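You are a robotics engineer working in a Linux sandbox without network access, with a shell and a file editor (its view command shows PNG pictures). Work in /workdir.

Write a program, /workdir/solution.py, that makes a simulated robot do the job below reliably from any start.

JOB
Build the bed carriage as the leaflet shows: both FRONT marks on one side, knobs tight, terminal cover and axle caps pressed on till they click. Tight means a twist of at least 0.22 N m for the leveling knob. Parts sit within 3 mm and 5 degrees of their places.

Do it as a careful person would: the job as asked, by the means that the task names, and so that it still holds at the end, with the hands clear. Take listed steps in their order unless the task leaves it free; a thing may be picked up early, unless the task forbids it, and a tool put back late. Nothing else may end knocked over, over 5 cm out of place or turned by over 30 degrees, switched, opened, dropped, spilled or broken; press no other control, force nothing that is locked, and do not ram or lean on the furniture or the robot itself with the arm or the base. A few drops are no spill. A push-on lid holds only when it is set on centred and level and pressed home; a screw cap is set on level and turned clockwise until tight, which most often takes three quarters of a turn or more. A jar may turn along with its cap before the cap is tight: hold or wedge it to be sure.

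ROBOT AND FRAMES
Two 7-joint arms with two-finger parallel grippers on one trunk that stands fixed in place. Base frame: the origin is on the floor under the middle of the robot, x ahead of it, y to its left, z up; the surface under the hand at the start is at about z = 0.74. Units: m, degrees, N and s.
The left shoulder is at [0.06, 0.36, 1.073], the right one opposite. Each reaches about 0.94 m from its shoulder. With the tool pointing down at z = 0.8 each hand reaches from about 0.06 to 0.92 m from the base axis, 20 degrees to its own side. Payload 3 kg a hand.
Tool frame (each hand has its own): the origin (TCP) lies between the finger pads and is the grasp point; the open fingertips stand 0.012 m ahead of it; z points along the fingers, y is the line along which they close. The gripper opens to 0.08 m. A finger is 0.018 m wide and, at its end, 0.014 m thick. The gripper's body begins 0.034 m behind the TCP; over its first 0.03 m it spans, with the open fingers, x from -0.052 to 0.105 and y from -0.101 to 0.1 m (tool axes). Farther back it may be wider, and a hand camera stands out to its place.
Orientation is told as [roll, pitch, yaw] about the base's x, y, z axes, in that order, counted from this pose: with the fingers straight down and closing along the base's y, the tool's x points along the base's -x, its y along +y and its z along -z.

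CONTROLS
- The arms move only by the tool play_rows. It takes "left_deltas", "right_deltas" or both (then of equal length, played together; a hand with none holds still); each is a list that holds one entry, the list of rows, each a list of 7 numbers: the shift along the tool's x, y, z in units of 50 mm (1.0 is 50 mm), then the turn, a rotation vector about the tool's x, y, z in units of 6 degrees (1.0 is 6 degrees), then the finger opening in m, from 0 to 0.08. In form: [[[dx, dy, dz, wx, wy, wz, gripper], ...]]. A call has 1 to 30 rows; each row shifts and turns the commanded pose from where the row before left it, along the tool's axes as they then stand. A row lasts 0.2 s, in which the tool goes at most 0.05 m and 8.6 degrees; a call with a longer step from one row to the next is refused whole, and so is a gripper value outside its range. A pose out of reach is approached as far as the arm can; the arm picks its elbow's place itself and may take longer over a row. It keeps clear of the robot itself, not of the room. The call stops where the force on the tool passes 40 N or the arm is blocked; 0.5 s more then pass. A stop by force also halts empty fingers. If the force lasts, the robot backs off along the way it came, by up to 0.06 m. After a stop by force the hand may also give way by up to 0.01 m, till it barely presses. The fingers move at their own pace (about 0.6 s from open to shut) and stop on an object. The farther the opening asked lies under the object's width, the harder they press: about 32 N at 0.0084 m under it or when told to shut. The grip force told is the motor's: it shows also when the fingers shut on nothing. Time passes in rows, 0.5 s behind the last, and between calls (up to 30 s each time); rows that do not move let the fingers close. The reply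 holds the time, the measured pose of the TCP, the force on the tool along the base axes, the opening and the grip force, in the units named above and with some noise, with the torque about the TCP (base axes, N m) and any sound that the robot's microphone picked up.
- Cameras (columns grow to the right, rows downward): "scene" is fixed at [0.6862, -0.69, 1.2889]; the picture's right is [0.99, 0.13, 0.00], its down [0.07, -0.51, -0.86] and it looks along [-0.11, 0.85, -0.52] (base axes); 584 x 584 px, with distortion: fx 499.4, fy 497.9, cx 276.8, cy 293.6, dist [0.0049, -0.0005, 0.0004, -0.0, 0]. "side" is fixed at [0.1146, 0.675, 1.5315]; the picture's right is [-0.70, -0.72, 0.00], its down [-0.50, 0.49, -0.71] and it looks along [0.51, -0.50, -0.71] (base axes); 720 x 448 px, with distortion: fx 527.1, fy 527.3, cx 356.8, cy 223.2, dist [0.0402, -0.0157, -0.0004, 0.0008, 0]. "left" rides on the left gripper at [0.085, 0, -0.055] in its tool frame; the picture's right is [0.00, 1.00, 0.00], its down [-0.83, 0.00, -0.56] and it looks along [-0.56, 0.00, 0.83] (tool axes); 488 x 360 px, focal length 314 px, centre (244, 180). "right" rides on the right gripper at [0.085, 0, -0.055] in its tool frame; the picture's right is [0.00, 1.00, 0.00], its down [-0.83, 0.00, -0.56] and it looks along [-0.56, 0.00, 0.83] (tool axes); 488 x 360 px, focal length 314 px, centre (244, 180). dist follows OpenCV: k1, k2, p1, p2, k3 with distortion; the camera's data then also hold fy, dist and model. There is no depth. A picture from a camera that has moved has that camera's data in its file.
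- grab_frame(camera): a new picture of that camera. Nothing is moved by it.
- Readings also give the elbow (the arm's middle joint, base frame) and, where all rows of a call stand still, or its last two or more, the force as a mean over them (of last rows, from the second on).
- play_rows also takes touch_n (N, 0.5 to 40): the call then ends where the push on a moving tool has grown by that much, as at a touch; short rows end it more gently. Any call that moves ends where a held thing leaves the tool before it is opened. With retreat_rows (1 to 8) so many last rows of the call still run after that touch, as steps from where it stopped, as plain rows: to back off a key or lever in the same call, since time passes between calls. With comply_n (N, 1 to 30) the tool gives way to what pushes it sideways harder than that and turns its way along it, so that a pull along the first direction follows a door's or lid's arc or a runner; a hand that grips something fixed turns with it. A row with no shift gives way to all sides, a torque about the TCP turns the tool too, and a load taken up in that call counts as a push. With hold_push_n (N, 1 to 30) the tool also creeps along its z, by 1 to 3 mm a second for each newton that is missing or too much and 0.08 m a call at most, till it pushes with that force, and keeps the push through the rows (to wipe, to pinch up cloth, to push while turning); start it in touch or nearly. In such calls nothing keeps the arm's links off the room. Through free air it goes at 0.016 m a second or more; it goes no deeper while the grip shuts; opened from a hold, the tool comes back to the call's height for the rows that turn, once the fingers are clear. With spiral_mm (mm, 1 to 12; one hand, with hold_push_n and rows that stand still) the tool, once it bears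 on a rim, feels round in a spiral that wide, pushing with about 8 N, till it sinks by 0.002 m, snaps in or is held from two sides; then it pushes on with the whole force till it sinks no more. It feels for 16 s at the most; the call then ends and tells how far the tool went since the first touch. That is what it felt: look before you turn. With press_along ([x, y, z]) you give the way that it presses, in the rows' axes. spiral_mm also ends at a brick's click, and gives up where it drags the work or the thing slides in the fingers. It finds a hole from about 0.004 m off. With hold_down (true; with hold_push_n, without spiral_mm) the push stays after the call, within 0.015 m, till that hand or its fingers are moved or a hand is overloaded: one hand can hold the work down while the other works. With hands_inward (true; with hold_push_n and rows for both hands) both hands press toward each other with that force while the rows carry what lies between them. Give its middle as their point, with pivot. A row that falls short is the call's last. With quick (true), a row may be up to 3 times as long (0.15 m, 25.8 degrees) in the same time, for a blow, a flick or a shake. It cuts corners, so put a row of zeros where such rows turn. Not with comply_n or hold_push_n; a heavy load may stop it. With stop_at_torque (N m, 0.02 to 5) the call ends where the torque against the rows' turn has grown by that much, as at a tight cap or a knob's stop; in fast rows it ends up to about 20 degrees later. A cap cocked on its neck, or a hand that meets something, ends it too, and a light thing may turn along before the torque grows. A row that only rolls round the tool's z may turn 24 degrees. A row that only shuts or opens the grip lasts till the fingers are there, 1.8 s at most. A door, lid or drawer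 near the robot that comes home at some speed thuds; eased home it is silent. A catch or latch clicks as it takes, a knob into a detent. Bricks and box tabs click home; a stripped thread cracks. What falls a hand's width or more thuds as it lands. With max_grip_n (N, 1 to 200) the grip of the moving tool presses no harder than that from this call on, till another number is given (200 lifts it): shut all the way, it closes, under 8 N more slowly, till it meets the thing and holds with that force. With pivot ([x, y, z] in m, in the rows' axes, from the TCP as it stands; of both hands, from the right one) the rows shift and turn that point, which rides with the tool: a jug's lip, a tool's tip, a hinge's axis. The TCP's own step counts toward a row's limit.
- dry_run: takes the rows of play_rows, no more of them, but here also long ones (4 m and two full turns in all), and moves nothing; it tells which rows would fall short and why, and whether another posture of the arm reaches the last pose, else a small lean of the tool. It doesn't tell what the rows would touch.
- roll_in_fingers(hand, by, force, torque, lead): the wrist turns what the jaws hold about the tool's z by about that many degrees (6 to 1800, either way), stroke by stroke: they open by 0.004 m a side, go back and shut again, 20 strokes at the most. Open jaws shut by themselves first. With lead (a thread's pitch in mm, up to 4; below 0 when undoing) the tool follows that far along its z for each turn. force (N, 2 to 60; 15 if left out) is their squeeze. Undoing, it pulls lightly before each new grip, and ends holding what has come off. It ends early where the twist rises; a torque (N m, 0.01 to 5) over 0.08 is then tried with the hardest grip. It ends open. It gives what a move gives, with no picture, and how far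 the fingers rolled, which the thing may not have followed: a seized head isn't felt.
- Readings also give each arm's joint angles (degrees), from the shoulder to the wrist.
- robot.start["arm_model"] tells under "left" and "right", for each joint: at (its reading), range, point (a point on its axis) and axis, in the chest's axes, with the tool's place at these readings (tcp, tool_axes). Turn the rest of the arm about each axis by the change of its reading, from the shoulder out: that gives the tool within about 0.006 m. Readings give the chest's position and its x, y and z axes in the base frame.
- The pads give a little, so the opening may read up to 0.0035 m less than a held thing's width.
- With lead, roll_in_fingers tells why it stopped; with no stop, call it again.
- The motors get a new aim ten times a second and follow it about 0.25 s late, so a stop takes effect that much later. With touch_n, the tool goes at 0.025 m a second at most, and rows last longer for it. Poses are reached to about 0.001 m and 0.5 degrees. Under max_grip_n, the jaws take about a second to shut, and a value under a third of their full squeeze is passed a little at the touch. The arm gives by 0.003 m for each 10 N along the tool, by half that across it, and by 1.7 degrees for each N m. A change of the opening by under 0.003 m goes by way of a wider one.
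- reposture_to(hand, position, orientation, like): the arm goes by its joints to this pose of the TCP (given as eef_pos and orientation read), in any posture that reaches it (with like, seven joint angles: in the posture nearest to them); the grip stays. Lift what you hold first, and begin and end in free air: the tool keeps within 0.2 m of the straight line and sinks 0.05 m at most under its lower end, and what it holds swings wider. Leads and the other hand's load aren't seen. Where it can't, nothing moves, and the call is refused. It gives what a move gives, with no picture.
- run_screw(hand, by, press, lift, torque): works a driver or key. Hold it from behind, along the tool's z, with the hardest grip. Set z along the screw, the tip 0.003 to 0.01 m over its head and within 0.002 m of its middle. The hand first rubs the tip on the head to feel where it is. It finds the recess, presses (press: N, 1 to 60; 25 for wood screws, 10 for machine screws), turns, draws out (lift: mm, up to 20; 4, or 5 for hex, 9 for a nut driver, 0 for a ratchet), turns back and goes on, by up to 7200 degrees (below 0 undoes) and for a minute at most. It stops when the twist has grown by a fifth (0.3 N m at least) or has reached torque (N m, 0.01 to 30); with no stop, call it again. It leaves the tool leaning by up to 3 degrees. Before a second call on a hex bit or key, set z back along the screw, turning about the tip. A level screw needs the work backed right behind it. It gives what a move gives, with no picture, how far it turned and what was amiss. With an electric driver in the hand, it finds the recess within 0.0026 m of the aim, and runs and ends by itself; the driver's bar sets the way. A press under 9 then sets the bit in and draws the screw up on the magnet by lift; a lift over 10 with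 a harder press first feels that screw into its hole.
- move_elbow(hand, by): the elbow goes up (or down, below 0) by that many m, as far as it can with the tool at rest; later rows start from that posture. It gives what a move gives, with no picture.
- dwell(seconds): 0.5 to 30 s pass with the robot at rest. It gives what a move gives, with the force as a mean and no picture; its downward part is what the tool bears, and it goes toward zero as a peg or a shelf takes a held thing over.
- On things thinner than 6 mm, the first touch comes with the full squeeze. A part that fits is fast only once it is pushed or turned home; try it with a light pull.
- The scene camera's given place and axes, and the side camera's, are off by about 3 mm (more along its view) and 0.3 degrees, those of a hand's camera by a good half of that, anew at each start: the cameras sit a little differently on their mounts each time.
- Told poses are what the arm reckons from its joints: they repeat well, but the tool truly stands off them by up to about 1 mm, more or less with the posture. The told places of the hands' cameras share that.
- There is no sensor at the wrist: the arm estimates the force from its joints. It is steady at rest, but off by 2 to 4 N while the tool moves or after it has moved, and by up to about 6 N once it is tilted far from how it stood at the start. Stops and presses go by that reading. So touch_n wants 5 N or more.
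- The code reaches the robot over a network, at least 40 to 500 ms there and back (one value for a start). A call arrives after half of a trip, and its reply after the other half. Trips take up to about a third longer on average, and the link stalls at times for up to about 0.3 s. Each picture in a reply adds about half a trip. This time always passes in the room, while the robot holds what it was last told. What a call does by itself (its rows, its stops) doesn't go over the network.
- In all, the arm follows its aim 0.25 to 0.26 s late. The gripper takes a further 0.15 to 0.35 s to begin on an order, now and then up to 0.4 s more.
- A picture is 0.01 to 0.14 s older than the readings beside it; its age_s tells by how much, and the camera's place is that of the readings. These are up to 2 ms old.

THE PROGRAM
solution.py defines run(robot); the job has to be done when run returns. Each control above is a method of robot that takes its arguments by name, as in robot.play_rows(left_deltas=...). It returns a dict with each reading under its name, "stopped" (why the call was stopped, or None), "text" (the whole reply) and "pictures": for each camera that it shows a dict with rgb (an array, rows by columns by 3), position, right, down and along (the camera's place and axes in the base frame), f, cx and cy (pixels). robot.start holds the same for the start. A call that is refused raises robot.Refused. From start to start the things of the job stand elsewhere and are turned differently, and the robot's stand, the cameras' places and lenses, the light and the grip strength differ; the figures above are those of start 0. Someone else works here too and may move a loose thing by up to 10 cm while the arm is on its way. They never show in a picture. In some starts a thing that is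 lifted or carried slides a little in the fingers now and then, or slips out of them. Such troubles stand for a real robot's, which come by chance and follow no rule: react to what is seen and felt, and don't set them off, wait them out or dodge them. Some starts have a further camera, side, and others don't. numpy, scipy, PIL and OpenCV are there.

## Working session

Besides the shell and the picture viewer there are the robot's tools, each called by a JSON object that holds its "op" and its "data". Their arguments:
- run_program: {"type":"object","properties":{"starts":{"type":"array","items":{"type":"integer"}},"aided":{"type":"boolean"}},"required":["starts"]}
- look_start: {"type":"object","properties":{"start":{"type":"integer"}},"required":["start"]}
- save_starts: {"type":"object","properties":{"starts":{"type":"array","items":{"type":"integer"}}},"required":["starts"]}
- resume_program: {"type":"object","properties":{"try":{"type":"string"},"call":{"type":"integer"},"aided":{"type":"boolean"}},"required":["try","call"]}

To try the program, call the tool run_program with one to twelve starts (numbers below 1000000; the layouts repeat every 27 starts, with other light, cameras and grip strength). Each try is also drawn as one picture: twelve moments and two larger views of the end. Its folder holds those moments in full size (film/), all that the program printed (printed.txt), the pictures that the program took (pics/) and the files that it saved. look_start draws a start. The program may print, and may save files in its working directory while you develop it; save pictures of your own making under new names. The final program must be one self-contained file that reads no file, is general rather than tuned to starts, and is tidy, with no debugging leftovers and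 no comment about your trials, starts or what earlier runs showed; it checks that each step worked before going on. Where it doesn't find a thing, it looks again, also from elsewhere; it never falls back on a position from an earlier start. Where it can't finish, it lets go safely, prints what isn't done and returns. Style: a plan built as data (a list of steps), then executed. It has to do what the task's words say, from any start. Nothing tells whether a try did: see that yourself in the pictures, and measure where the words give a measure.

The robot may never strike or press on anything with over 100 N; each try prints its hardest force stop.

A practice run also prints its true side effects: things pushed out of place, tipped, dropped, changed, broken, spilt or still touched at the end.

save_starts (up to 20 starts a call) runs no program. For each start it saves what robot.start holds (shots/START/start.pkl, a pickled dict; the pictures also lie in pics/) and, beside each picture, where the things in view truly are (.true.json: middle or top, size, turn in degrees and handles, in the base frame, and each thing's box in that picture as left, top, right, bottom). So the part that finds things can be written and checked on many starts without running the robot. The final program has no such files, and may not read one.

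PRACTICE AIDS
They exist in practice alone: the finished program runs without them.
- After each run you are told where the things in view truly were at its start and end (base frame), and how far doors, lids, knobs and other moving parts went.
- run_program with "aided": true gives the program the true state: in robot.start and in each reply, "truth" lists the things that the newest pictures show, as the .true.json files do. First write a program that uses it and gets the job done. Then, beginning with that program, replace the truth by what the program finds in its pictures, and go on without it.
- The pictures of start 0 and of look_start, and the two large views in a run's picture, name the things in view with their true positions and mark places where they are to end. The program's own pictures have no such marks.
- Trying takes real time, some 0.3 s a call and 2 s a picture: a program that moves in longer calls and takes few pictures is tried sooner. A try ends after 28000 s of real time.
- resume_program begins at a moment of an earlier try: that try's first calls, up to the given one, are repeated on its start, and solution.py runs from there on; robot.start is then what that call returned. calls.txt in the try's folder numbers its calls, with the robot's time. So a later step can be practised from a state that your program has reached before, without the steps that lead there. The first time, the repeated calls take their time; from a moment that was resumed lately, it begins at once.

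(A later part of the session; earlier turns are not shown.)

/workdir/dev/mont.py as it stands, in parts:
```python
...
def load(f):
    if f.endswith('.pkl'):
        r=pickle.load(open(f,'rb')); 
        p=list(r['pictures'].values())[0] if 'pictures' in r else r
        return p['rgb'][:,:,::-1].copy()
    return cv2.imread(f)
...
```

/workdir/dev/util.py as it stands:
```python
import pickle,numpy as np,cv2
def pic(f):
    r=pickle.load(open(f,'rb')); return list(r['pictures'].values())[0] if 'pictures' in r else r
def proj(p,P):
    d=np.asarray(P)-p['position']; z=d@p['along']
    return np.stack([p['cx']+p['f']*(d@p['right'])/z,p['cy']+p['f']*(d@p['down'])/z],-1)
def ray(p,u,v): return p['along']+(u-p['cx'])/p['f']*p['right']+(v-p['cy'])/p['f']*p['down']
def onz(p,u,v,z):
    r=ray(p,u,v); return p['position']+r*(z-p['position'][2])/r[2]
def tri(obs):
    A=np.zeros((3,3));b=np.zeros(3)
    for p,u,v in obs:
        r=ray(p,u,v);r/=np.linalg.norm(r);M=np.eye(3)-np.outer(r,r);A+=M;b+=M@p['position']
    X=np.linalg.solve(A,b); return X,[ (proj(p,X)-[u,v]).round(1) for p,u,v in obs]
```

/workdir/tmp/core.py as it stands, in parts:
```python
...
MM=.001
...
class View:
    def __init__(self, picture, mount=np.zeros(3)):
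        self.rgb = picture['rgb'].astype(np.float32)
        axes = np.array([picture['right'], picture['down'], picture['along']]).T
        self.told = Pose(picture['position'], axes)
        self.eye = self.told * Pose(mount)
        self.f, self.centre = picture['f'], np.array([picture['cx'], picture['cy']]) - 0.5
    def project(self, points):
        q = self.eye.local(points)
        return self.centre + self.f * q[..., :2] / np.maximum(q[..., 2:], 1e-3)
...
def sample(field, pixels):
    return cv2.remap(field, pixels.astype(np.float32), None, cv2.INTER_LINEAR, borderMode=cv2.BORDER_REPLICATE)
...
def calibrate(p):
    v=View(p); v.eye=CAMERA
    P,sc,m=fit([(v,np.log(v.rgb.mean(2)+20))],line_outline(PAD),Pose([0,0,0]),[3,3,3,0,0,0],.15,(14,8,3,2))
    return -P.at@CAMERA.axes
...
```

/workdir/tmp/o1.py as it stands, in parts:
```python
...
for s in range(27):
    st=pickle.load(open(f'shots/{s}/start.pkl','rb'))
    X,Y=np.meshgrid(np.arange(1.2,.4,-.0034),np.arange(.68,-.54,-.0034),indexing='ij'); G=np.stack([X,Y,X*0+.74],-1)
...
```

View /workdir/tmp/m1.png

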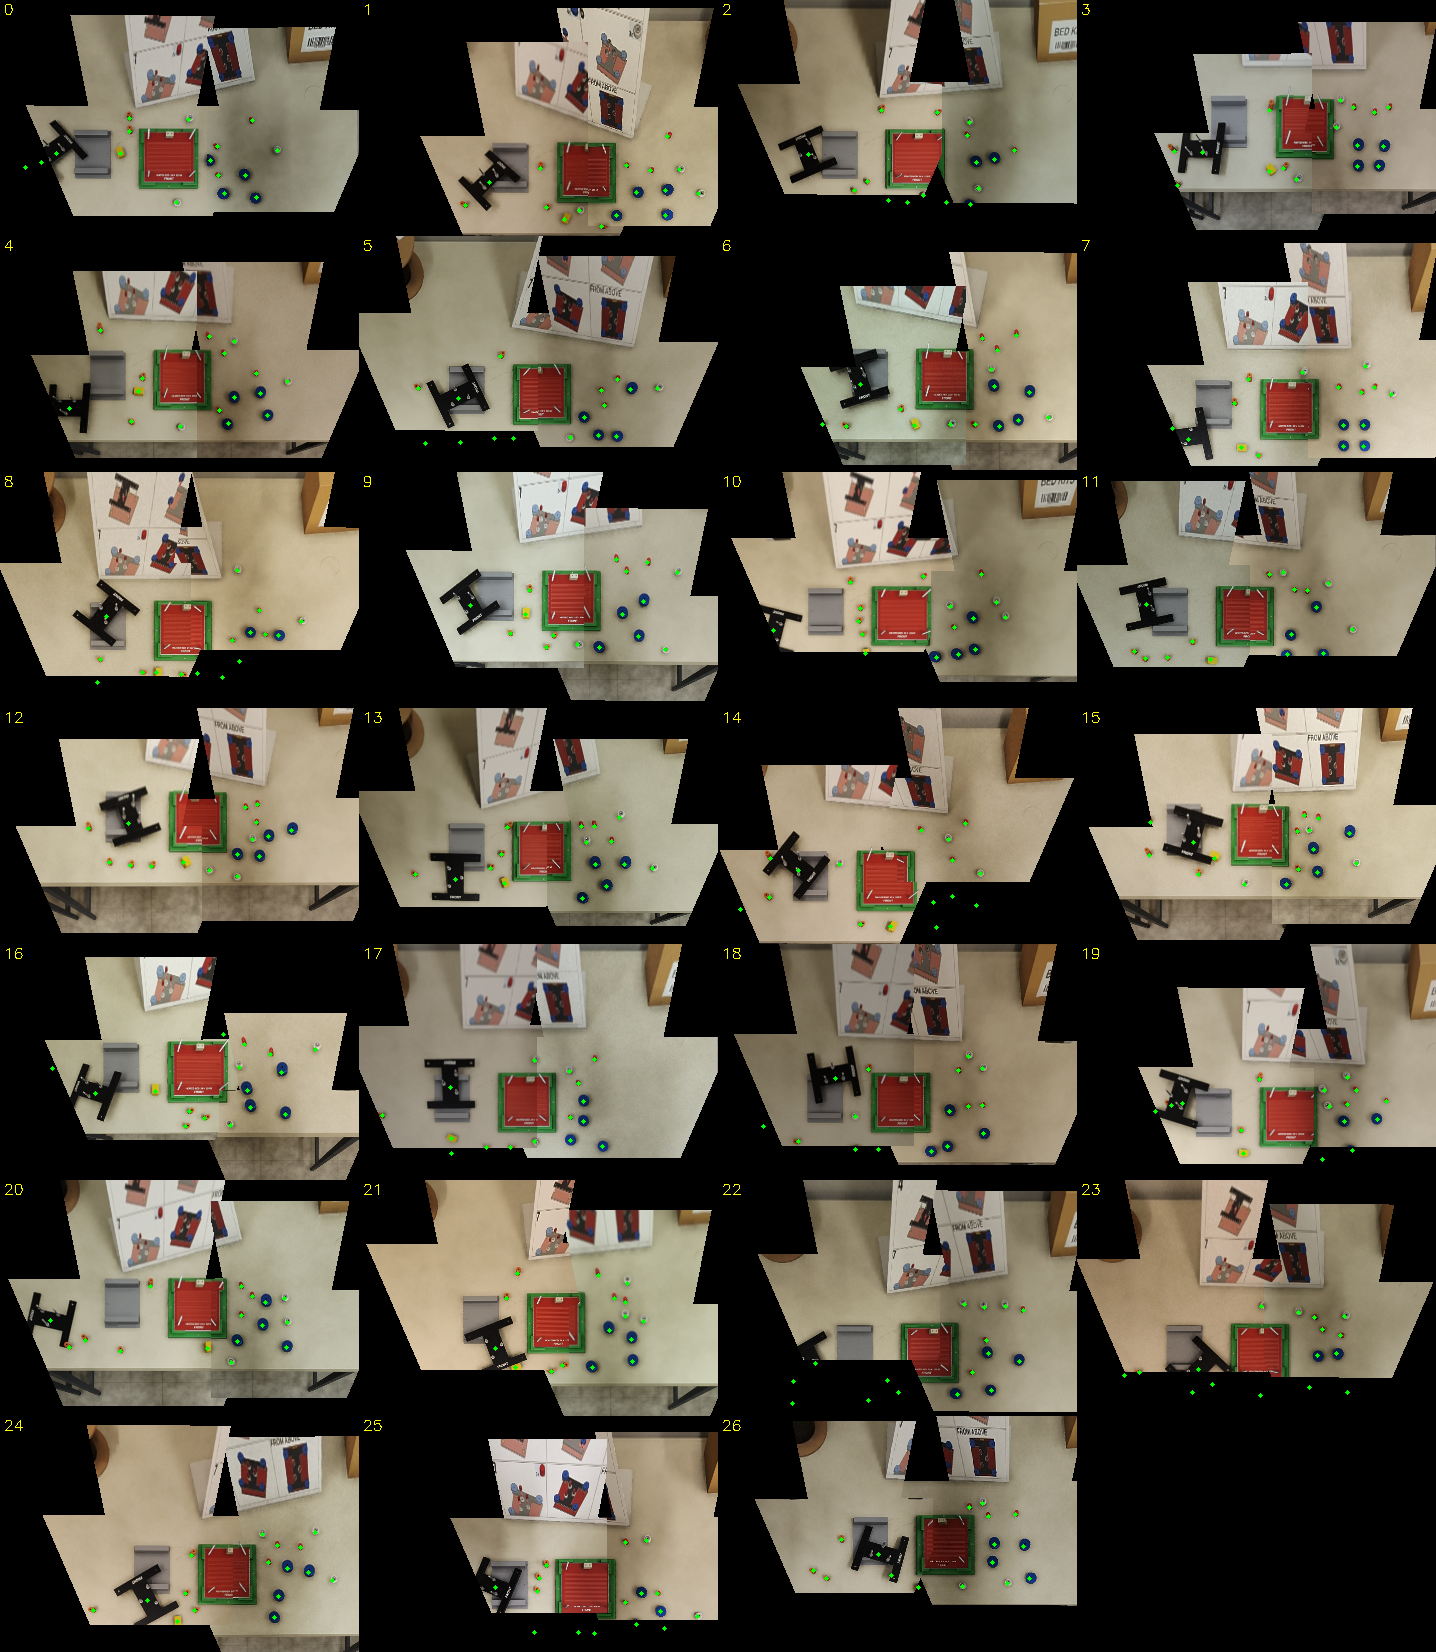

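```bash
cd /workdir
cat > tmp/o2.py <<'E'
import sys; sys.path.insert(0,'dev'); sys.path.insert(0,'tmp')
from util import pic; import pickle,glob,json,itertools
from core import *
def o(f,s,h,c,z,half=110,res=.3,P=None):
    st=pickle.load(open(f'shots/{s}/start.pkl','rb')); v=View(pic(f),calibrate(st['pictures'][h]))
    X,Y=np.meshgrid(np.arange(half,-half,-res),np.arange(half,-half,-res),indexing='ij'); G=np.stack([X*MM+c[0],Y*MM+c[1],X*0+z],-1)
    im=np.ascontiguousarray(sample(v.rgb,v.project(G))[...,::-1]); im=(255*(im/255)**.7).astype(np.uint8)
    for k in range(-100,101,10):
        i=int((half-k)/res); im[i,::6]=(0,255,255); im[::6,i]=(0,255,255)
        if k%20==0: cv2.putText(im,str(k),(i,10),0,.35,(255,0,0)); cv2.putText(im,str(k),(0,i),0,.35,(255,0,0))
    return im
T=[o('runs/010_start20/survey_left_15.pkl',20,'left',(.78,.26),.758),o('runs/010_start20/survey_left_40.pkl',20,'left',(.78,.26),.744),
   o('runs/010_start20/bed_left_a.pkl',20,'left',(.76,.01),.756),o('runs/009_start0/cap3.pkl',0,'right',(.66,.11),.781)]
cv2.imwrite('tmp/m1.png',np.vstack([np.hstack(T[:2]),np.hstack(T[2:])]))
E
python3 tmp/o2.py; grep -h "truth" runs/005_start0/printed.txt | head -30; grep -h truth runs/009_start0/printed.txt | tail -5; grep -h truth runs/006_start0/printed.txt | head -5
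```

```text
    truth cover [0.678, 0.271, 0.817] 21.0 0 [0.81, 0.824]
    truth cover [0.728, 0.11, 0.781] 90.0 0 [0.774, 0.788]
    truth cover [0.729, 0.11, 0.76] 90.0 0 [0.753, 0.767]
    truth cover [0.729, 0.11, 0.76] 90.0 0 [0.753, 0.767]
    truth cover [0.729, 0.109, 0.76] 90.0 0 [0.753, 0.767]
    truth cover [0.729, 0.109, 0.76] 90.0 0 [0.753, 0.767]
    truth cover [0.729, 0.109, 0.76] 90.0 0 [0.753, 0.767]
    truth spacer [0.72, 0.177, 0.801] 87.0 1 [0.792, 0.811]
    truth spacer [0.722, 0.177, 0.795] 87.0 1 [0.786, 0.804]
    truth spacer [0.723, 0.178, 0.762] 86.0 1 [0.753, 0.771]
    truth spacer [0.723, 0.178, 0.762] 86.0 0 [0.753, 0.771]
    truth spacer [0.722, 0.04, 0.801] -135.0 0 [0.792, 0.81]
    truth spacer [0.722, 0.04, 0.796] -135.0 0 [0.787, 0.805]
    truth spacer [0.722, 0.041, 0.762] -135.0 0 [0.753, 0.771]
    truth spacer [0.722, 0.041, 0.762] -135.0 0 [0.753, 0.771]
    truth spacer [0.599, 0.177, 0.801] 167.0 0 [0.792, 0.811]
    truth spacer [0.599, 0.177, 0.796] 167.0 0 [0.787, 0.805]
    truth spacer [0.598, 0.178, 0.762] 168.0 0 [0.753, 0.771]
    truth spacer [0.598, 0.178, 0.762] 168.0 0 [0.753, 0.771]
    truth plate [0.679, 0.487, 0.767] 43.0 6 [0.744, 0.789]
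    truth plate [0.679, 0.487, 0.767] 43.0 6 [0.744, 0.789]
    truth plate [0.678, 0.487, 0.846] 43.0 6 [0.824, 0.869]
    truth plate [0.679, 0.359, 0.851] 89.0 1 [0.834, 0.869]
    truth plate [0.68, 0.359, 0.772] 90.0 0 [0.758, 0.787]
    truth spacer [0.594, 0.04, 0.801] 80.0 0 [0.792, 0.811]
    truth spacer [0.595, 0.04, 0.797] 80.0 0 [0.788, 0.806]
    truth spacer [0.598, 0.041, 0.762] 80.0 0 [0.753, 0.771]
    truth spacer [0.598, 0.041, 0.762] 80.0 0 [0.753, 0.771]
    truth plate [0.68, 0.359, 0.772] 90.0 0 [0.758, 0.787]
    truth cap [0.661, 0.088, 0.819] -61.0 0 [0.812, 0.825]
    truth cap [0.661, 0.089, 0.799] -61.0 0 [0.792, 0.805]
    truth cap [0.661, 0.09, 0.799] -61.0 1 [0.792, 0.805]
    truth cap [0.661, 0.09, 0.798] -61.0 1 [0.792, 0.805]
    truth cap [0.661, 0.09, 0.799] -61.0 0 [0.792, 0.805]
    truth plate [0.662, 0.109, 0.811] -91.0 0 [0.796, 0.827]
    truth plate [0.662, 0.109, 0.803] -91.0 0 [0.788, 0.817]
    truth plate [0.661, 0.11, 0.785] -89.0 0 [0.771, 0.8]
    truth plate [0.661, 0.11, 0.785] -89.0 0 [0.771, 0.8]
    truth knob [0.521, -0.154, 0.747] 67.0 180 [0.74, 0.754]
```

View /workdir/tmp/m1.png

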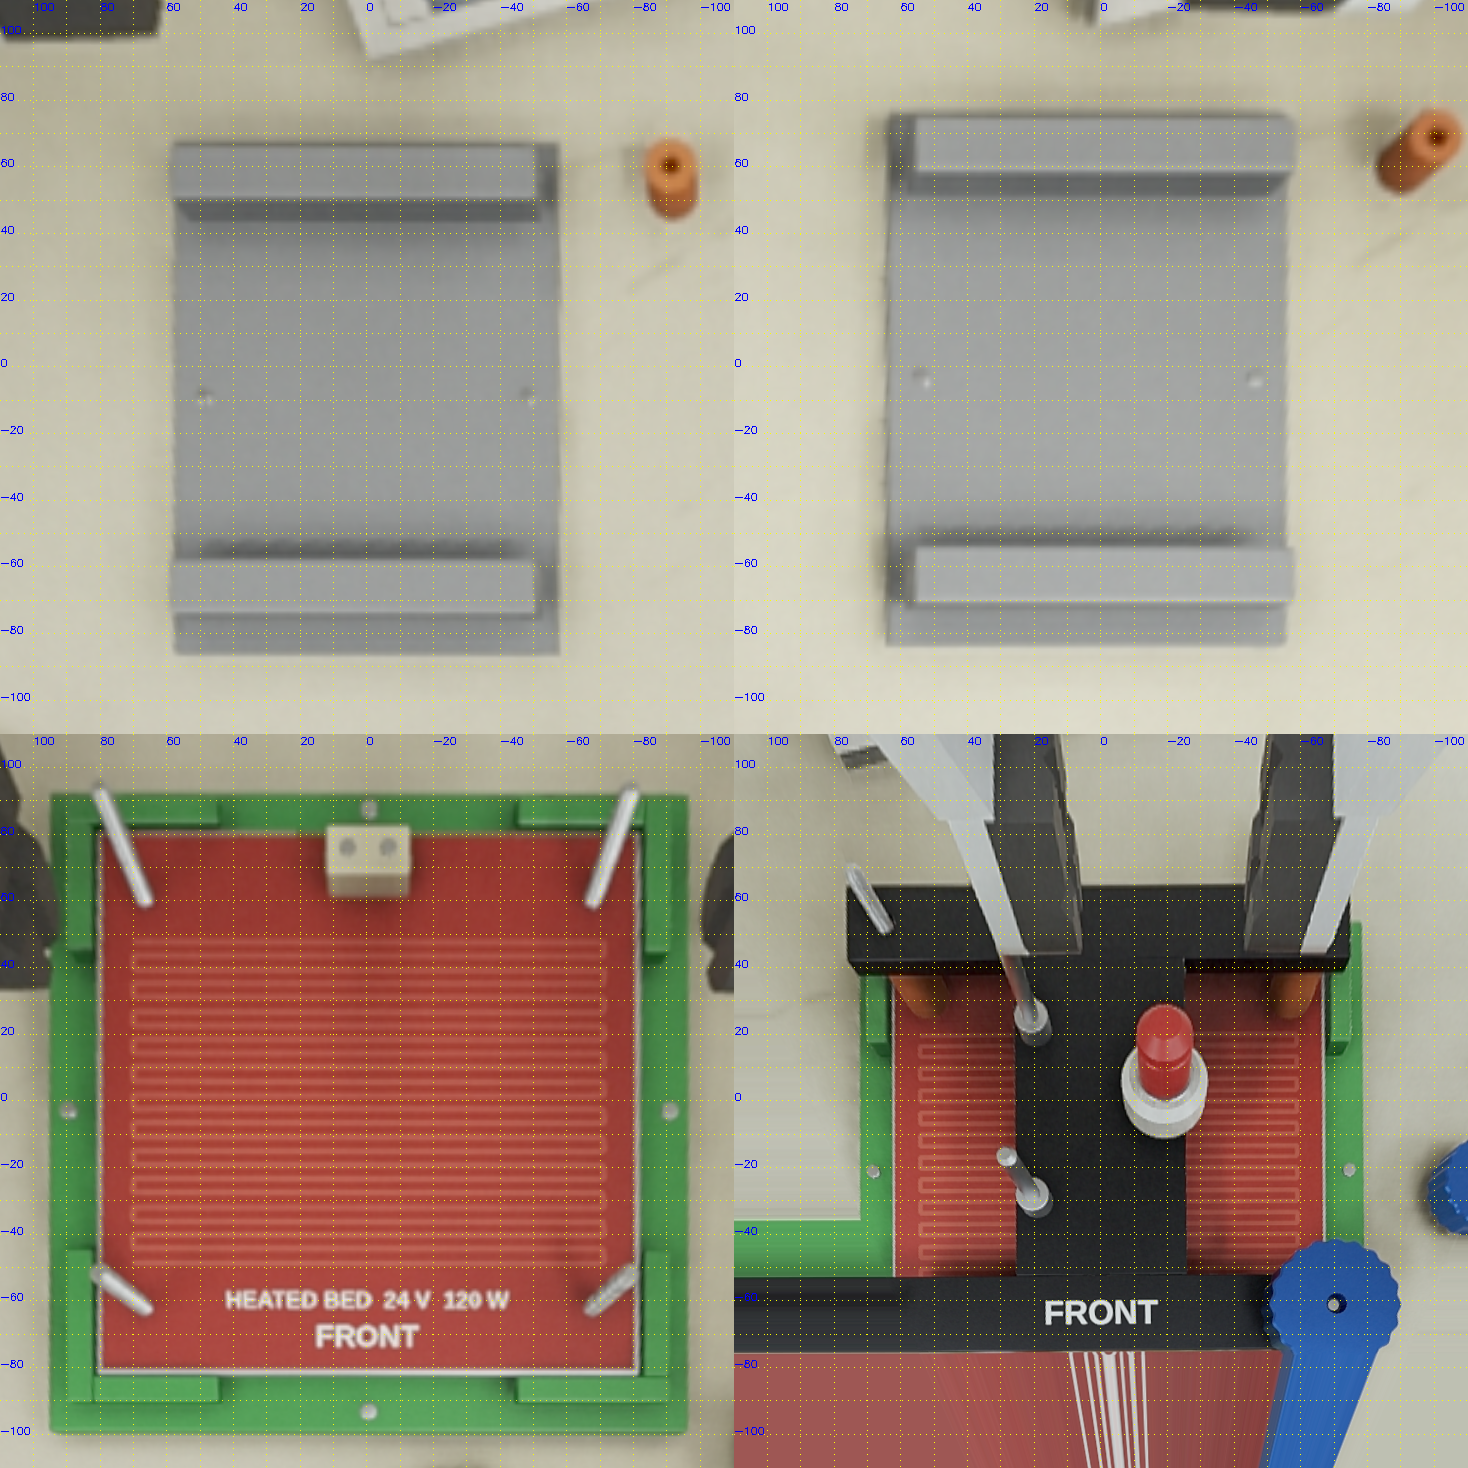

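```bash
cd /workdir; cat > src/a_base.py <<'E'
"""Builds the bed carriage in the order of its leaflet.

The hand cameras find the bed and the loose parts. For each step of PLAN a grasp is chosen that is in
reach and clear of everything at both ends; the part is picked, measured in the fingers, felt onto its
pin and checked in a new picture. Units: m, degrees and N, except where a number is scaled by MM.
"""
from dataclasses import dataclass
from itertools import product

import cv2
import numpy as np
from scipy.optimize import least_squares
from scipy.spatial.transform import Rotation

MM = 0.001
TABLE = 0.74
BED_TOP = TABLE + 13 * MM
UP = np.array([0.0, 0.0, 1.0])


class Setback(Exception):
    """A step did not go as meant."""


# ---------------------------------------------------------------- geometry

def turn(axes, degrees):
    return Rotation.from_euler(axes, degrees, degrees=True).as_matrix()


def wrap(degrees, middle=0.0):
    return (degrees - middle + 180) % 360 - 180 + middle


class Pose:
    """A place with axes; called with points, it maps them from its own frame to the outer one."""

    def __init__(self, at=(0, 0, 0), axes=np.eye(3)):
        self.at, self.axes = np.array(at, float), axes

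    def __call__(self, points):
        return np.asarray(points) @ self.axes.T + self.at

    def __mul__(self, inner):
        return Pose(self(inner.at), self.axes @ inner.axes)

    def local(self, points):
        return (np.asarray(points) - self.at) @ self.axes

    def inverse(self):
        return Pose(self.local(np.zeros(3)), self.axes.T)

    def shifted(self, by):
        return Pose(self.at + by, self.axes)

    def at_height(self, z):
        return Pose([*self.at[:2], z], self.axes)

    def turned(self, degrees, axis='z'):
        return Pose(self.at, self.axes @ turn(axis, degrees))


def apart(a, b):
    """The level distance between two points."""
    return float(np.hypot(*(np.asarray(a)[:2] - np.asarray(b)[:2])))


def rings(*radii_and_heights, centre=(0, 0)):
    """Points on level circles, which are given in mm."""
    angles = np.linspace(0, 2 * np.pi, 32, endpoint=False)
    return MM * np.vstack([np.c_[centre[0] + r * np.cos(angles), centre[1] + r * np.sin(angles), np.full(32, z)]
                           for r, z in radii_and_heights])


def patch(x0, x1, y0, y1, z, step=5):
    """Points all over a level rectangle, which is given in mm."""
    xs, ys = (np.linspace(a, b, int(np.ceil(abs(b - a) / step)) + 1) for a, b in ((x0, x1), (y0, y1)))
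    return MM * np.array([(x, y, z) for x in xs for y in ys])


def mirrored(points):
    return np.vstack([points * [x, y, 1] for x in (1, -1) for y in (1, -1)])


# ---------------------------------------------------------------- the parts and their places

STUDS = [(62, 68), (62, -68), (-62, -68), (-62, 68)]
AXLES = [(27, 20), (0, -20), (-27, 20)]

# The top surfaces of the fixtures. The bed's frame lies in its face, with FRONT toward -x.
NEST = np.vstack([patch(-98, 98, -98, 98, -3, 7), patch(-82, 82, -82, 82, 0, 7), patch(62, 76, -12, 12, 9),
                  mirrored(patch(44, 90.5, 82.5, 90.5, 3)), mirrored(patch(82.5, 90.5, 44, 90.5, 3))]
                 + [rings((2.5, 34), centre=stud) for stud in STUDS])
STAND = np.vstack([patch(-80, 80, -60, 60, 4, 7), mirrored(patch(54, 70, 0, 55, 18))])
STAND_RAILS = 18 * MM
PLATE_CORNERS = [(74, 80), (50, 80), (50, 27), (-50, 27), (-50, 80), (-74, 80),
                 (-74, -80), (-50, -80), (-50, -27), (50, -27), (50, -80), (74, -80)]


@dataclass(frozen=True, eq=False)
class Kind:
    """A kind of part. Its frame lies in the middle of its underside."""
    name: str
    solid: np.ndarray       # points on its surface
    hues: tuple             # the range of its hue; None where it has no colour
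    size: tuple             # its width along x and y where it is gripped, and its height
    symmetry: int           # the turn that leaves it the same; 0 if it is round
    tips: tuple             # heights of the fingertips over its underside to choose from
    squeeze: float
    entry: float            # how far it goes on from where it first meets its pin
    clicks: bool = False


COVER = Kind('terminal cover', np.vstack([patch(-10.3, 10.3, -15.3, 15.3, z) for z in (0, 13.8)]),
             (32, 70), (21 * MM, 31 * MM, 14 * MM), 180, (3 * MM,), 25, 9 * MM, clicks=True)
SPACER = Kind('silicone spacer', rings((7.85, 0.5), (7.85, 17.5), (3, 18)),
              (10, 37), (16 * MM, 16 * MM, 18 * MM), 0, (5.5 * MM,), 18, 34 * MM)
PLATE = Kind('carriage plate',
             np.vstack([mirrored(patch(50, 74, 0, 80, 4)), patch(-50, 50, -27, 27, 4)]
                       + [rings((2.5, 29), (5, 10), centre=axle) for axle in AXLES]),
             None, (148 * MM, 54 * MM, 4 * MM), 360, (-7 * MM, -3 * MM, 0.7 * MM), 200, 16 * MM)
KNOB = Kind('leveling knob', rings((17.4, 4.6), (17.4, 13.8), (10, 14), (3, 14)),
            (200, 240), (36 * MM, 36 * MM, 14 * MM), 0, (3 * MM,), 30, 6 * MM)
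WHEEL = Kind('guide wheel', rings((9.7, 0), (12, 2.5), (12, 7.5), (9.7, 10), (3, 10)),
             None, (24 * MM, 24 * MM, 10 * MM), 0, (2 * MM,), 25, 19 * MM)
CAP = Kind('axle cap', rings((6.8, 0), (6.8, 9.8), (3.6, 13.5)),
           (-25, 16), (14 * MM, 14 * MM, 13.5 * MM), 0, (2.5 * MM,), 25, 8.5 * MM, clicks=True)
SMALL_KINDS = (COVER, SPACER, KNOB, WHEEL, CAP)
THREAD = 5.5 * MM       # how far a knob runs down its stud until it is tight


@dataclass(frozen=True)
class Step:
    kind: Kind
    seat: tuple         # mm in the bed's frame
    tighten: bool = False

    def __str__(self):
        return f'{self.kind.name} at {self.seat[:2]}'


PLAN = ([Step(COVER, (69, 0, 0))]
        + [Step(SPACER, (*stud, 0)) for stud in STUDS]
        + [Step(PLATE, (0, 0, 18))]
        + [Step(KNOB, (*stud, 28), tighten=True) for stud in STUDS]
        + [Step(WHEEL, (*axle, 28)) for axle in AXLES]
        + [Step(CAP, (*axle, 38.5)) for axle in AXLES])

E
cat > src/b_vision.py <<'E'

# ---------------------------------------------------------------- pictures

CAMERA = Pose([0.085, 0, -0.055], turn('y', -34.22) @ turn('z', 90))    # in the tool's frame

# Edges of the open pads in the tool's frame, each as start, end and the way to its dark side.
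PAD_EDGES = MM * np.array([edge for s in (1, -1) for edge in (
    [[9, s * 49.3, 8], [9, s * 49.3, -3], [0, -s, 0]], [[7, s * 50.05, -4], [-7, s * 50.05, -4], [0, -s, 0]],
    [[9, s * 42, 9.15], [9, s * 46.5, 9.15], [0, 0, -1]], [[-9, s * 42, -5.4], [-9, s * 46.5, -5.4], [1, 0, 0]])])


class View:
    """A picture with its camera's pose. With an opening, the fingers hide a part of it."""

    def __init__(self, picture, mount=(0, 0, 0), gain=(1, 1, 1), opening=None):
        self.rgb = picture['rgb'] * np.float32(gain)
        self.light = self.rgb.mean(axis=2)
        self.hsv = cv2.cvtColor(cv2.GaussianBlur(self.rgb, (0, 0), 0.6), cv2.COLOR_RGB2HSV)
        axes = np.array([picture['right'], picture['down'], picture['along']]).T
        self.eye = Pose(picture['position'], axes) * Pose(mount)
        self.focus, self.centre = picture['f'], np.array([picture['cx'], picture['cy']]) - 0.5
        self.opening = opening

    def project(self, points):
        local = self.eye.local(points)
        return self.centre + self.focus * local[..., :2] / np.maximum(local[..., 2:], MM)

    def rays(self, pixels):
        return (np.asarray(pixels) - self.centre) / self.focus @ self.eye.axes[:, :2].T + self.eye.axes[:, 2]

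    def onto(self, pixels, z):
        rays = self.rays(pixels)
        return self.eye.at + rays * (z - self.eye.at[2]) / np.minimum(rays[..., 2:], -MM)

    def sees(self, pixels):
        seen = ((pixels > 2) & (pixels < np.array(self.light.shape[::-1]) - 3)).all(axis=-1)
        if self.opening is not None:
            seen &= (pixels[..., 1] < 256) | (abs(pixels[..., 0] - self.centre[0]) < 1500 * self.opening - 12)
        return seen

    def tint(self, hues):
        """How clearly each pixel has a colour in this range of hues, from 0 to 1."""
        hue, saturation, value = cv2.split(self.hsv)
        return (((hue - hues[0]) % 360 < hues[1] - hues[0]) * np.clip((saturation - 0.35) / 0.35, 0, 1)
                * np.minimum(saturation * value / 60, 1))

    def field(self, kind):
        """An image that is high on parts of this kind and falls off at their outline."""
        if kind is PLATE:
            return -np.log(self.hsv[..., 2] + 25)
        if kind is WHEEL:
            return np.minimum(self.rgb.min(axis=2) / 110, 1)
        return self.tint(kind.hues)

    def covers(self, points, pixel):
        """Whether the pixel lies within the hull of these points."""
        hull = cv2.convexHull(self.project(points).astype(np.float32))
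        return cv2.pointPolygonTest(hull, tuple(map(float, pixel)), False) > 0


def sample(image, pixels):
    return cv2.remap(image, pixels.astype(np.float32), None, cv2.INTER_LINEAR, borderMode=cv2.BORDER_REPLICATE)


def edge_points(view, pose, edges, spacing):
    """Points along straight edges (start, end, outward), with their outward normals in the picture."""
    rows = np.array([(a + t * (b - a), b - a, out) for a, b, out in edges
                     for t in np.linspace(0, 1, int(np.linalg.norm(b - a) / spacing) + 2)])
    points, along, outward = rows.transpose(1, 0, 2)
    pixels = view.project(pose(points))
    normals = (view.project(pose(points + MM * along)) - pixels)[:, ::-1] * [1, -1]
    normals /= np.linalg.norm(normals, axis=1, keepdims=True) + 1e-12
    side = ((view.project(pose(points + MM * outward)) - pixels) * normals).sum(axis=1, keepdims=True)
    return points, normals * np.sign(side)


def polygon_edges(corners):
    corners = MM * np.c_[corners, np.zeros(len(corners))]
    return [np.array([a + 0.06 * (b - a), b + 0.06 * (a - b), np.cross(b - a, UP)])
            for a, b in zip(corners, np.roll(corners, -1, axis=0))]


def bed_outline(view, pose):
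    return edge_points(view, pose, polygon_edges([(80, 80), (-80, 80), (-80, -80), (80, -80)]), 3 * MM)


def plate_outline(view, pose):
    """Of each side of the plate, the lower edge shows where the side faces the camera, else the upper."""
    eye, edges = pose.local(view.eye.at), polygon_edges(PLATE_CORNERS)
    for edge in edges:
        edge[:2, 2] = 0 if (eye - edge[0]) @ edge[2] > 0 else PLATE.size[2]
    return edge_points(view, pose, edges, 3 * MM)


def outline_of(kind):
    def hull_outline(view, pose):
        pixels = view.project(pose(kind.solid))
        start = cv2.convexHull(pixels.astype(np.float32), returnPoints=False)[:, 0]
        end = np.roll(start, -1)
        lengths = np.linalg.norm(pixels[end] - pixels[start], axis=1)
        marks = (np.arange(48) + 0.5) / 48 * lengths.sum()
        side = np.searchsorted(lengths.cumsum(), marks)
        rest = ((lengths.cumsum()[side] - marks) / lengths[side])[:, None]
        normals = (pixels[end] - pixels[start])[side, ::-1] * [1, -1] / lengths[side, None]
        return kind.solid[start[side]] * rest + kind.solid[end[side]] * (1 - rest), normals
    return plate_outline if kind is PLATE else hull_outline


def fit(sights, outline, guess, spread, reaches=(8, 4, 2), least=0.2):
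    """Moves a pose until its outline lies on the edges in some (view, field) pairs.

    spread tells how far the guess may be off: mm along and degrees about its own axes, 0 for not at all.
    Returns the pose and the share of the visible outline that lies on an edge.
    """
    spread = np.array(spread, float)
    free = spread > 0

    def posed(x):
        change = np.zeros(6)
        change[free] = x * spread[free]
        return guess * Pose(change[:3] * MM, Rotation.from_rotvec(change[3:], degrees=True).as_matrix())

    def misses(x):
        pose = posed(x)
        return np.concatenate([((view.project(pose(points)) - edge) * normals).sum(axis=1)
                               for view, points, edge, normals in matches] + [x])

    x = np.zeros(free.sum())
    for reach in reaches:
        matches, visible, offsets = [], 0, np.arange(-reach, reach + 0.1, 0.25)
        for view, field in sights:
            points, normals = outline(view, posed(x))
            pixels = view.project(posed(x)(points))
            probes = pixels[:, None] + offsets[:, None] * normals[:, None]
            drop = sum(np.sign(k) * sample(field, probes - k * normals[:, None]) for k in (1.5, 0.75, -0.75, -1.5)) / 2
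            best = drop.argmax(axis=1)
            good = view.sees(pixels) & (drop.max(axis=1) > least) & (best > 0) & (best < len(offsets) - 1)
            visible += view.sees(pixels).sum()
            matches.append((view, points[good], probes[good, best[good]], normals[good]))
        x = least_squares(misses, x, loss='cauchy', f_scale=max(0.7, reach / 4), xtol=1e-3, ftol=1e-4).x
    return posed(x), (abs(misses(x)[:-len(x)]) < 1.3).sum() / max(visible, 24)


def calibrate(picture):
    """A hand camera's offset on its mount and its white balance, from the open fingers in its picture."""
    view = View(picture)
    view.eye = CAMERA
    pads, _ = fit([(view, np.log(view.light + 20))], lambda v, pose: edge_points(v, pose, PAD_EDGES, 0.5 * MM),
                  Pose(), (3, 3, 3, 0, 0, 0), (14, 8, 3, 2), 0.15)
    white = np.median(np.vstack([view.rgb[330:345, 25:45], view.rgb[330:345, -45:-25]]), axis=(0, 1))
    return -pads.at @ CAMERA.axes, white.mean() / white


def level_grid(centre, half_x, half_y, z, step):
    x, y = np.meshgrid(np.arange(-half_x, half_x, step), np.arange(-half_y, half_y, step), indexing='ij')
    return np.stack([centre[0] + x, centre[1] + y, np.full(x.shape, z)], axis=-1)


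def from_above(views, field_of, grid):
    """The mean of a field over the views that show each point of a level grid; 0 where none does."""
    total, count = np.zeros(grid.shape[:2], np.float32), np.zeros(grid.shape[:2], np.float32)
    for view in views:
        pixels = view.project(grid)
        total += view.sees(pixels) * sample(np.float32(field_of(view)), pixels)
        count += view.sees(pixels)
    return total / np.maximum(count, 1)


def match_shape(evidence, grid, corners, yaws):
    """Where a polygon (mm) best covers positive evidence and has negative evidence round it."""
    step = grid[1, 0, 0] - grid[0, 0, 0]
    half = int((np.linalg.norm(corners, axis=1).max() + 16) * MM / step)
    results = []
    for yaw in yaws:
        inside = np.zeros((2 * half + 1,) * 2, np.float32)
        polygon = half + np.array(corners) @ turn('z', yaw)[:2, :2].T * MM / step
        cv2.fillPoly(inside, [np.int32(np.round(16 * polygon[:, ::-1]))], 1, shift=4)
        border = cv2.dilate(inside, None, iterations=int(12 * MM / step)) - inside
        scores = cv2.filter2D(evidence, -1, inside / inside.sum() - border / border.sum(),
                              borderType=cv2.BORDER_CONSTANT) / 2
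        best = np.unravel_index(scores.argmax(), scores.shape)
        results.append((Pose(grid[best], turn('z', yaw)), scores[best]))
    return max(results, key=lambda result: result[1])


def lettered_side(views, pose, yaws, lettering):
    """The pose, turned by the one of these yaws that puts white letters where FRONT is printed."""
    def whiteness(yaw):
        spots = [(view, view.project(pose.turned(yaw)(lettering))) for view in views]
        levels = np.concatenate([sample(view.rgb.min(axis=2), pixels[None])[0][view.sees(pixels)]
                                 for view, pixels in spots])
        return np.percentile(levels, 80) if len(levels) > 20 else 45
    return pose.turned(max(yaws, key=whiteness))


def spot_bed(views):
    """Roughly where the red bed lies in its green nest, or None."""
    grid = level_grid((0.7, 0), 0.4, 0.5, BED_TOP, 4 * MM)
    evidence = from_above(views, lambda view: view.tint((-25, 12)) - 2 * view.tint((85, 160)), grid)
    pose, score = match_shape(evidence, grid, [(81, 81), (-81, 81), (-81, -81), (81, -81)], range(-45, 45, 5))
    return pose if score > 0.35 else None


def fit_bed(views, guess, spread, reaches=(8, 4, 2)):
    sights = [(view, np.clip(view.rgb[..., 0] - view.rgb[..., 1], 0, None) / 80) for view in views]
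    return fit(sights, bed_outline, guess, spread, reaches)


def darkness(view):
    """Which pixels are as dark as the plate."""
    return view.hsv[..., 2] < 0.3 * np.median(view.hsv[..., 2])


def fit_plate(views, guess, spread=(15, 15, 12, 6, 6, 6), reaches=(12, 8, 4, 2, 2)):
    return fit([(view, view.field(PLATE)) for view in views], plate_outline, guess, spread, reaches, 0.3)


def find_plate(views, around):
    """The pose of the loose plate, or None."""
    grid = level_grid(around, 0.3, 0.72, TABLE + 16 * MM, 3 * MM)
    rough, score = match_shape(from_above(views, lambda view: 2.0 * darkness(view) - 1, grid), grid,
                               PLATE_CORNERS, range(0, 180, 6))
    if score < 0.3:
        return None
    views = sorted(views, key=lambda view: apart(view.eye.at, rough.at))[:3]
    pose, share = fit_plate(views, rough.shifted(-2 * MM * UP))
    return lettered_side(views, pose, (0, 180), patch(-65, -59, -16, 16, 4, 1)) if share > 0.6 else None


def find_stand(views, around):
    """The pose of the grey stand, which the plate may partly hide, or None."""
    def greyness(view):
        red, green, blue = cv2.split(cv2.GaussianBlur(view.rgb, (0, 0), 1))
        coolness = (2 * blue - red - green) / (2 * blue + red + green + 1)
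        return np.clip((coolness - np.median(coolness)) / 0.03 - 1, -1, 1) * ~darkness(view)

    grid = level_grid(around, 0.2, 0.55, TABLE + 8 * MM, 2 * MM)
    pose, score = match_shape(from_above(views, greyness, grid), grid,
                              [(79, 59), (-79, 59), (-79, -59), (79, -59)], range(-90, 90, 3))
    return pose.at_height(TABLE) if score > 0.3 else None


def find_leaflet(views, behind):
    """Points all over the leaflet that leans behind the work, from its print as neighbouring views see it."""
    sift = cv2.SIFT_create(contrastThreshold=0.02)
    features = [sift.detectAndCompute(np.uint8(np.minimum(view.light, 255)), None) for view in views]
    points = []
    for a, b, (keys_a, codes_a), (keys_b, codes_b) in zip(views, views[1:], features, features[1:]):
        for best, second in cv2.BFMatcher().knnMatch(codes_a, codes_b, k=2):
            rays = np.array([a.rays(keys_a[best.queryIdx].pt), -b.rays(keys_b[best.trainIdx].pt)]).T
            depths, gap = np.linalg.lstsq(rays, b.eye.at - a.eye.at, rcond=None)[:2]
            if best.distance < 0.85 * second.distance and gap.size and gap[0] < (4 * MM) ** 2 and depths.min() > 0.2:
                points.append(a.eye.at + depths[0] * rays[:, 0])
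    points = np.reshape(points, (-1, 3))
    points = points[(points[:, 0] > behind) & (points[:, 2] > TABLE + 20 * MM)]

    on_sheet, draw = points[:0], np.random.default_rng(0)
    for _ in range(400 if len(points) >= 10 else 0):
        corner, second, third = draw.choice(points, 3, replace=False)
        normal = np.cross(second - corner, third - corner)
        normal /= np.linalg.norm(normal) + 1e-12
        near = points[abs((points - corner) @ normal) < 4 * MM]
        if 0.25 < abs(normal[2]) < 0.8 and len(near) > len(on_sheet):
            on_sheet = near
    if len(on_sheet) < 10:
        return np.zeros((0, 3))
    terms = np.c_[np.ones(len(on_sheet)), on_sheet[:, 1:]]
    slope = np.linalg.lstsq(terms, on_sheet[:, 0], rcond=None)[0]
    y, z = (axis.ravel() for axis in np.meshgrid(
        np.arange(on_sheet[:, 1].min() - 0.05, on_sheet[:, 1].max() + 0.05, 0.01), np.arange(TABLE, TABLE + 0.3, 0.01)))
    return np.c_[slope[0] + slope[1] * y + slope[2] * z - 3 * MM, y, z]


def spot_tinted(view, kind):
    """The middle pixels of the patches that have about the colour and the size of such a part."""
    mask = cv2.morphologyEx(np.uint8(view.field(kind) > 0.5), cv2.MORPH_OPEN, np.ones((3, 3)))
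    _, _, stats, middles = cv2.connectedComponentsWithStats(mask)
    for area, pixel in zip(stats[1:, cv2.CC_STAT_AREA], middles[1:]):
        outline = view.project(view.onto(pixel, TABLE) + kind.solid).astype(np.float32)
        if 0.2 < area / max(cv2.contourArea(cv2.convexHull(outline)), 1) < 3:
            yield pixel


def spot_wheels(view, floor):
    """Where wheels lie flat: a dark bore in a grey bearing in a white rim, with no colour."""
    reach = 1.3 * (view.eye.at[2] - floor)
    grid = level_grid(view.onto(view.centre, floor), reach, reach, floor + WHEEL.size[2], MM)
    pixels = view.project(grid)
    radius = np.hypot(*np.mgrid[-10:11, -10:11])
    pattern = np.float32(np.interp(radius, (2, 3.5, 6.8, 8.2), (0.1, 0.6, 0.6, 1)))
    scores = cv2.matchTemplate(sample(view.light, pixels), pattern, cv2.TM_CCOEFF_NORMED, mask=np.float32(radius < 10.2))
    scores = np.pad(np.nan_to_num(scores, posinf=0, neginf=0), 10) * view.sees(pixels)
    for row, column in np.argwhere((scores > 0.68) & (scores == cv2.dilate(scores, np.ones((15, 15))))):
        around = pixels[row - 10:row + 11, column - 10:column + 11]
        light, saturation = sample(view.light, around), sample(view.hsv[..., 1], around)
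        if (view.sees(around).all() and np.median(saturation) < 0.27
                and light[radius < 3].min() < 0.55 * np.median(light) and np.median(light) > 50):
            yield Pose([*grid[row, column, :2], floor]), scores[row, column]

E
cat > tmp/t1.py <<'E'
import sys,time,pickle,glob,json
exec(open('src/a_base.py').read()); exec(open('src/b_vision.py').read())
np.set_printoptions(precision=1,suppress=True,linewidth=200)
def yaw(P): return np.degrees(np.arctan2(P.axes[1,0],P.axes[0,0]))
def tilt(P): return np.degrees(np.arccos(min(1,P.axes[2,2])))
if 'a' in sys.argv[1]:
  for s in range(27):
    st=pickle.load(open(f'shots/{s}/start.pkl','rb'))
    V=[View(p,opening=.08 if k in('left','right') else None) for k,p in st['pictures'].items()]
    b=spot_bed(V); print(s,None if b is None else (b.at*1e3,round(yaw(b))),end='; ')
for s in(1,3,7,12,16,20):
    st=pickle.load(open(f'shots/{s}/start.pkl','rb')); cal={h:calibrate(st['pictures'][h]) for h in('left','right')}
    def load(n):
        r=pickle.load(open(f'runs/010_start{s}/{n}.pkl','rb')); h=list(r['pictures'])[0]; v=View(r['pictures'][h],*cal[h],opening=.08); v.truth=r['truth']; return v
    V=[load('survey_'+n) for n in('left_40','left_15','right_10','right_32')]
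    T={tuple(t['centre']):t for v in V for t in v.truth}.values()
    t0=time.time(); b=spot_bed(V); b,sh=fit_bed(V,b,(10,10,0,0,0,4)); b=lettered_side(V,b,(0,90,180,270),patch(-74,-66,-14,14,0,1))
    print('\nstart',s,'bed',b.at*1e3,round(yaw(b),2),round(sh,2),round(time.time()-t0,1))
    t0=time.time(); P=find_plate(V,b.at); tp=[t for t in T if 'plate' in t['name']][0]
    print(' plate',P and (P([0,0,.0145])*1e3,round(yaw(P),1),round(tilt(P),1)),'true',tp['centre'],wrap(tp['yaw']+90),tp['tilt'],round(time.time()-t0,1))
    W=[load('plate_a'),load('plate_b')]; tp=[t for t in W[0].truth if 'plate' in t['name']][0]
    P=find_plate(W,b.at);print(' plate',P and (P([0,0,.0145])*1e3,round(yaw(P),1),round(tilt(P),1)),'true',tp['centre'],wrap(tp['yaw']+90),tp['tilt'])
    t0=time.time(); S=find_stand(V,b.at); print(' stand',S and ((S.at-b.at)*1e3,yaw(S).round()),round(time.time()-t0,1))
    t0=time.time(); L=find_leaflet(V,b.at[0]+.09)
    if len(L): F=L[L[:,2]<.745]; print(' leaflet',(F[0]-b.at)*1e3,(F[-1]-b.at)*1e3,'slope',np.degrees(np.arctan2(L[-1,2]-F[-1,2],L[-1,0]-F[-1,0])).round(),round(time.time()-t0,1))
    else: print(' no leaflet')
    t0=time.time()
    for v in V+[load('wheel'),load('cover'),load('bed_right_a')]:
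        out=[]
        for P,sc in spot_wheels(v,TABLE):
            t=min([t for t in T if 'wheel' in t['name']],key=lambda t:apart(t['centre'],P.at)); out.append(f"{(P.at-t['centre'])[:2]*1e3} {sc:.2f}")
        n=sum(v.sees(v.project(np.array(t['centre'])+rings((12,5)))).all() for t in T if 'wheel' in t['name'])
        print('  wheels',n,out)
    print(round(time.time()-t0,1))
E
python3 tmp/t1.py a
```

```text
0 (array([660., 112., 753.]), 0); 1 (array([612., -92., 753.]), 0); 2 (array([660.,   8., 753.]), 0); 3 (array([756., -92., 753.]), 0); 4 (array([708.,  60., 753.]), 0); 5 (array([660.,  60., 753.]), 0); 6 (array([708., -88., 753.]), 0); 7 (array([608., -40., 753.]), 0); 8 (array([660.,  60., 753.]), 0); 9 (array([756., -40., 753.]), 0); 10 (array([708.,  60., 753.]), 0); 11 (array([708., 112., 753.]), 0); 12 (array([808.,  12., 753.]), 0); 13 (array([712.,  56., 753.]), 0); 14 (array([608., 112., 753.]), 0); 15 (array([760.,  60., 753.]), 0); 16 (array([760.,   8., 753.]), 0); 17 (array([660., 112., 753.]), 0); 18 (array([656.,  60., 753.]), 0); 19 (array([608., -36., 753.]), 0); 20 (array([760.,  12., 753.]), 0); 21 (array([708.,  12., 753.]), 0); 22 (array([612., -40., 753.]), 0); 23 (array([612.,  56., 753.]), 0); 24 (array([660., -92., 753.]), 0); 25 (array([604., -88., 753.]), 0); 26 (array([760., -92., 753.]), 0); 
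start 1 bed [609.4 -90.8 753. ] -0.08 0.9 0.2
 plate (array([579.6, 233.9, 769.2]), np.float64(133.6), np.float64(11.9)) true [0.579, 0.235, 0.77] 134.0 11 0.3
 plate (array([579.5, 233.8, 769.5]), np.float64(133.8), np.float64(11.1)) true [0.579, 0.235, 0.77] 134.0 11
 stand (array([ 12., 252., -13.]), np.float64(0.0)) 0.5
 no leaflet
  wheels 0 []
  wheels 1 ['[-0.7 -1.5] 0.84']
  wheels 2 ['[-0.7  0.3] 0.81', '[-1.7  0.3] 0.89']
  wheels 2 ['[-1.1  0.4] 0.91', '[-1.1  0.4] 0.95']
  wheels 1 ['[-1.  -0.2] 0.89']
  wheels 1 ['[-0.  -1.6] 0.86']
  wheels 0 []
1.0

start 3 bed [759.2 -92.7 753. ] -0.29 0.68 0.2
 plate (array([682.3, 254.2, 764.7]), np.float64(82.2), np.float64(8.9)) true [0.681, 0.255, 0.765] 82.0 8 0.3
 plate (array([682.1, 254.5, 765.1]), np.float64(82.0), np.float64(9.1)) true [0.681, 0.255, 0.765] 82.0 8
 stand (array([ 14., 254., -13.]), np.float64(0.0)) 0.5
 no leaflet
  wheels 0 []
  wheels 2 ['[ 1.6 -2.6] 0.93', '[163.6 246.4] 0.78']
  wheels 3 ['[-1.1 -1.8] 0.86', '[-1.1 -2.8] 0.93', '[-2.1 -2.8] 0.94']
  wheels 1 ['[-1.  -3.4] 0.91']
  wheels 1 ['[-0.9 -1.5] 0.86']
  wheels 1 ['[ 0.9 -0.6] 0.91']
  wheels 1 ['[-1.3 -2.4] 0.89']
0.9

start 7 bed [610.3 -41.3 753. ] -179.91 0.84 0.2
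 plate (array([510.2, 302.3, 767.4]), np.float64(-82.0), np.float64(8.9)) true [0.509, 0.302, 0.767] -82.0 9 0.3
 plate (array([510. , 301.6, 767.5]), np.float64(-82.0), np.float64(8.7)) true [0.509, 0.302, 0.767] -82.0 9
 stand (array([ 12., 254., -13.]), np.float64(0.0)) 0.5
 leaflet [ 194.3 -220.5  -13. ] [194.1  89.5 -13. ] slope 56.0 0.2
  wheels 0 []
  wheels 0 ['[134.8 168.6] 0.77']
  wheels 2 ['[ 1. -2.] 0.95', '[ 2. -2.] 0.77']
  wheels 2 ['[ 1.1 -2.3] 0.94', '[ 1.1 -2.3] 0.85']
  wheels 1 ['[-0.6 -0.7] 0.89']
  wheels 0 []
  wheels 1 ['[ 0.7 -1.9] 0.88']
0.9

start 12 bed [808.9   7.9 753. ] 179.96 0.93 0.2
 plate (array([808.6, 240.5, 771.8]), np.float64(-160.4), np.float64(1.5)) true [0.808, 0.242, 0.772] -160.0 0 0.3
 plate (array([808.6, 241.3, 771.9]), np.float64(-159.9), np.float64(0.9)) true [0.808, 0.242, 0.772] -160.0 0
 stand (array([ 10., 254., -13.]), np.float64(0.0)) 0.5
 no leaflet
  wheels 0 ['[ 17.9 275.2] 0.70']
  wheels 1 ['[ 37.7 100.9] 0.68', '[299.7 274.9] 0.83']
  wheels 3 ['[-0.5 -3.1] 0.89', '[-0.5 -2.1] 0.90']
  wheels 2 ['[-0.8 -2.6] 0.83', '[-0.8 -2.6] 0.92']
  wheels 3 ['[-0.6 -1. ] 0.88', '[-1.6 -2. ] 0.86', '[-1.6 -0. ] 0.78']
  wheels 1 ['[-0.3 -0.7] 0.91']
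  wheels 2 ['[ 0.3 -2.1] 0.80']
0.9

start 16 bed [761.7   8.5 753. ] -179.82 0.75 0.2
 plate (array([692.1, 356.5, 767.7]), np.float64(-110.9), np.float64(10.6)) true [0.691, 0.355, 0.768] -111.0 10 0.3
 plate (array([692.5, 356. , 767.6]), np.float64(-111.0), np.float64(10.7)) true [0.691, 0.355, 0.768] -111.0 10
 stand (array([ 10., 256., -13.]), np.float64(0.0)) 0.4
 no leaflet
  wheels 0 []
  wheels 1 ['[11.7 15.4] 0.69', '[2.7 0.4] 0.90']
  wheels 3 ['[ 2.3 -1.2] 0.87', '[ 2.3 -1.2] 0.97', '[ 3.3 -2.2] 0.92']
  wheels 3 ['[ 2.2 -1.9] 0.73', '[ 2.2 -1.9] 0.88', '[ 2.2 -1.9] 0.93']
  wheels 1 ['[ 0.8 -0.2] 0.89']
  wheels 0 []
  wheels 0 []
0.9

start 20 bed [760.9   9.  753. ] -0.16 0.95 0.2
 plate (array([724.2, 510.5, 753.6]), np.float64(-102.7), np.float64(1.5)) true [0.721, 0.51, 0.754] -103.0 0 0.3
 plate (array([723.1, 509.6, 754.1]), np.float64(-102.8), np.float64(0.5)) true [0.721, 0.51, 0.754] -103.0 0
 stand (array([ 12., 254., -13.]), np.float64(0.0)) 0.4
 leaflet [186.  -17.5 -13. ] [114.8 242.5 -13. ] slope 56.0 0.1
  wheels 0 []
  wheels 0 ['[373.6 298. ] 0.72']
  wheels 3 ['[ 0.  -1.1] 0.84', '[-1.  -1.1] 0.94', '[-1.  -1.1] 0.94']
  wheels 3 ['[-0.2 -0.6] 0.74', '[-0.2 -0.6] 0.95', '[-0.2 -1.6] 0.93']
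  wheels 1 ['[-0.7 -0.4] 0.86']
  wheels 1 ['[ 1.2 -0.4] 0.87']
  wheels 0 []
0.9
```

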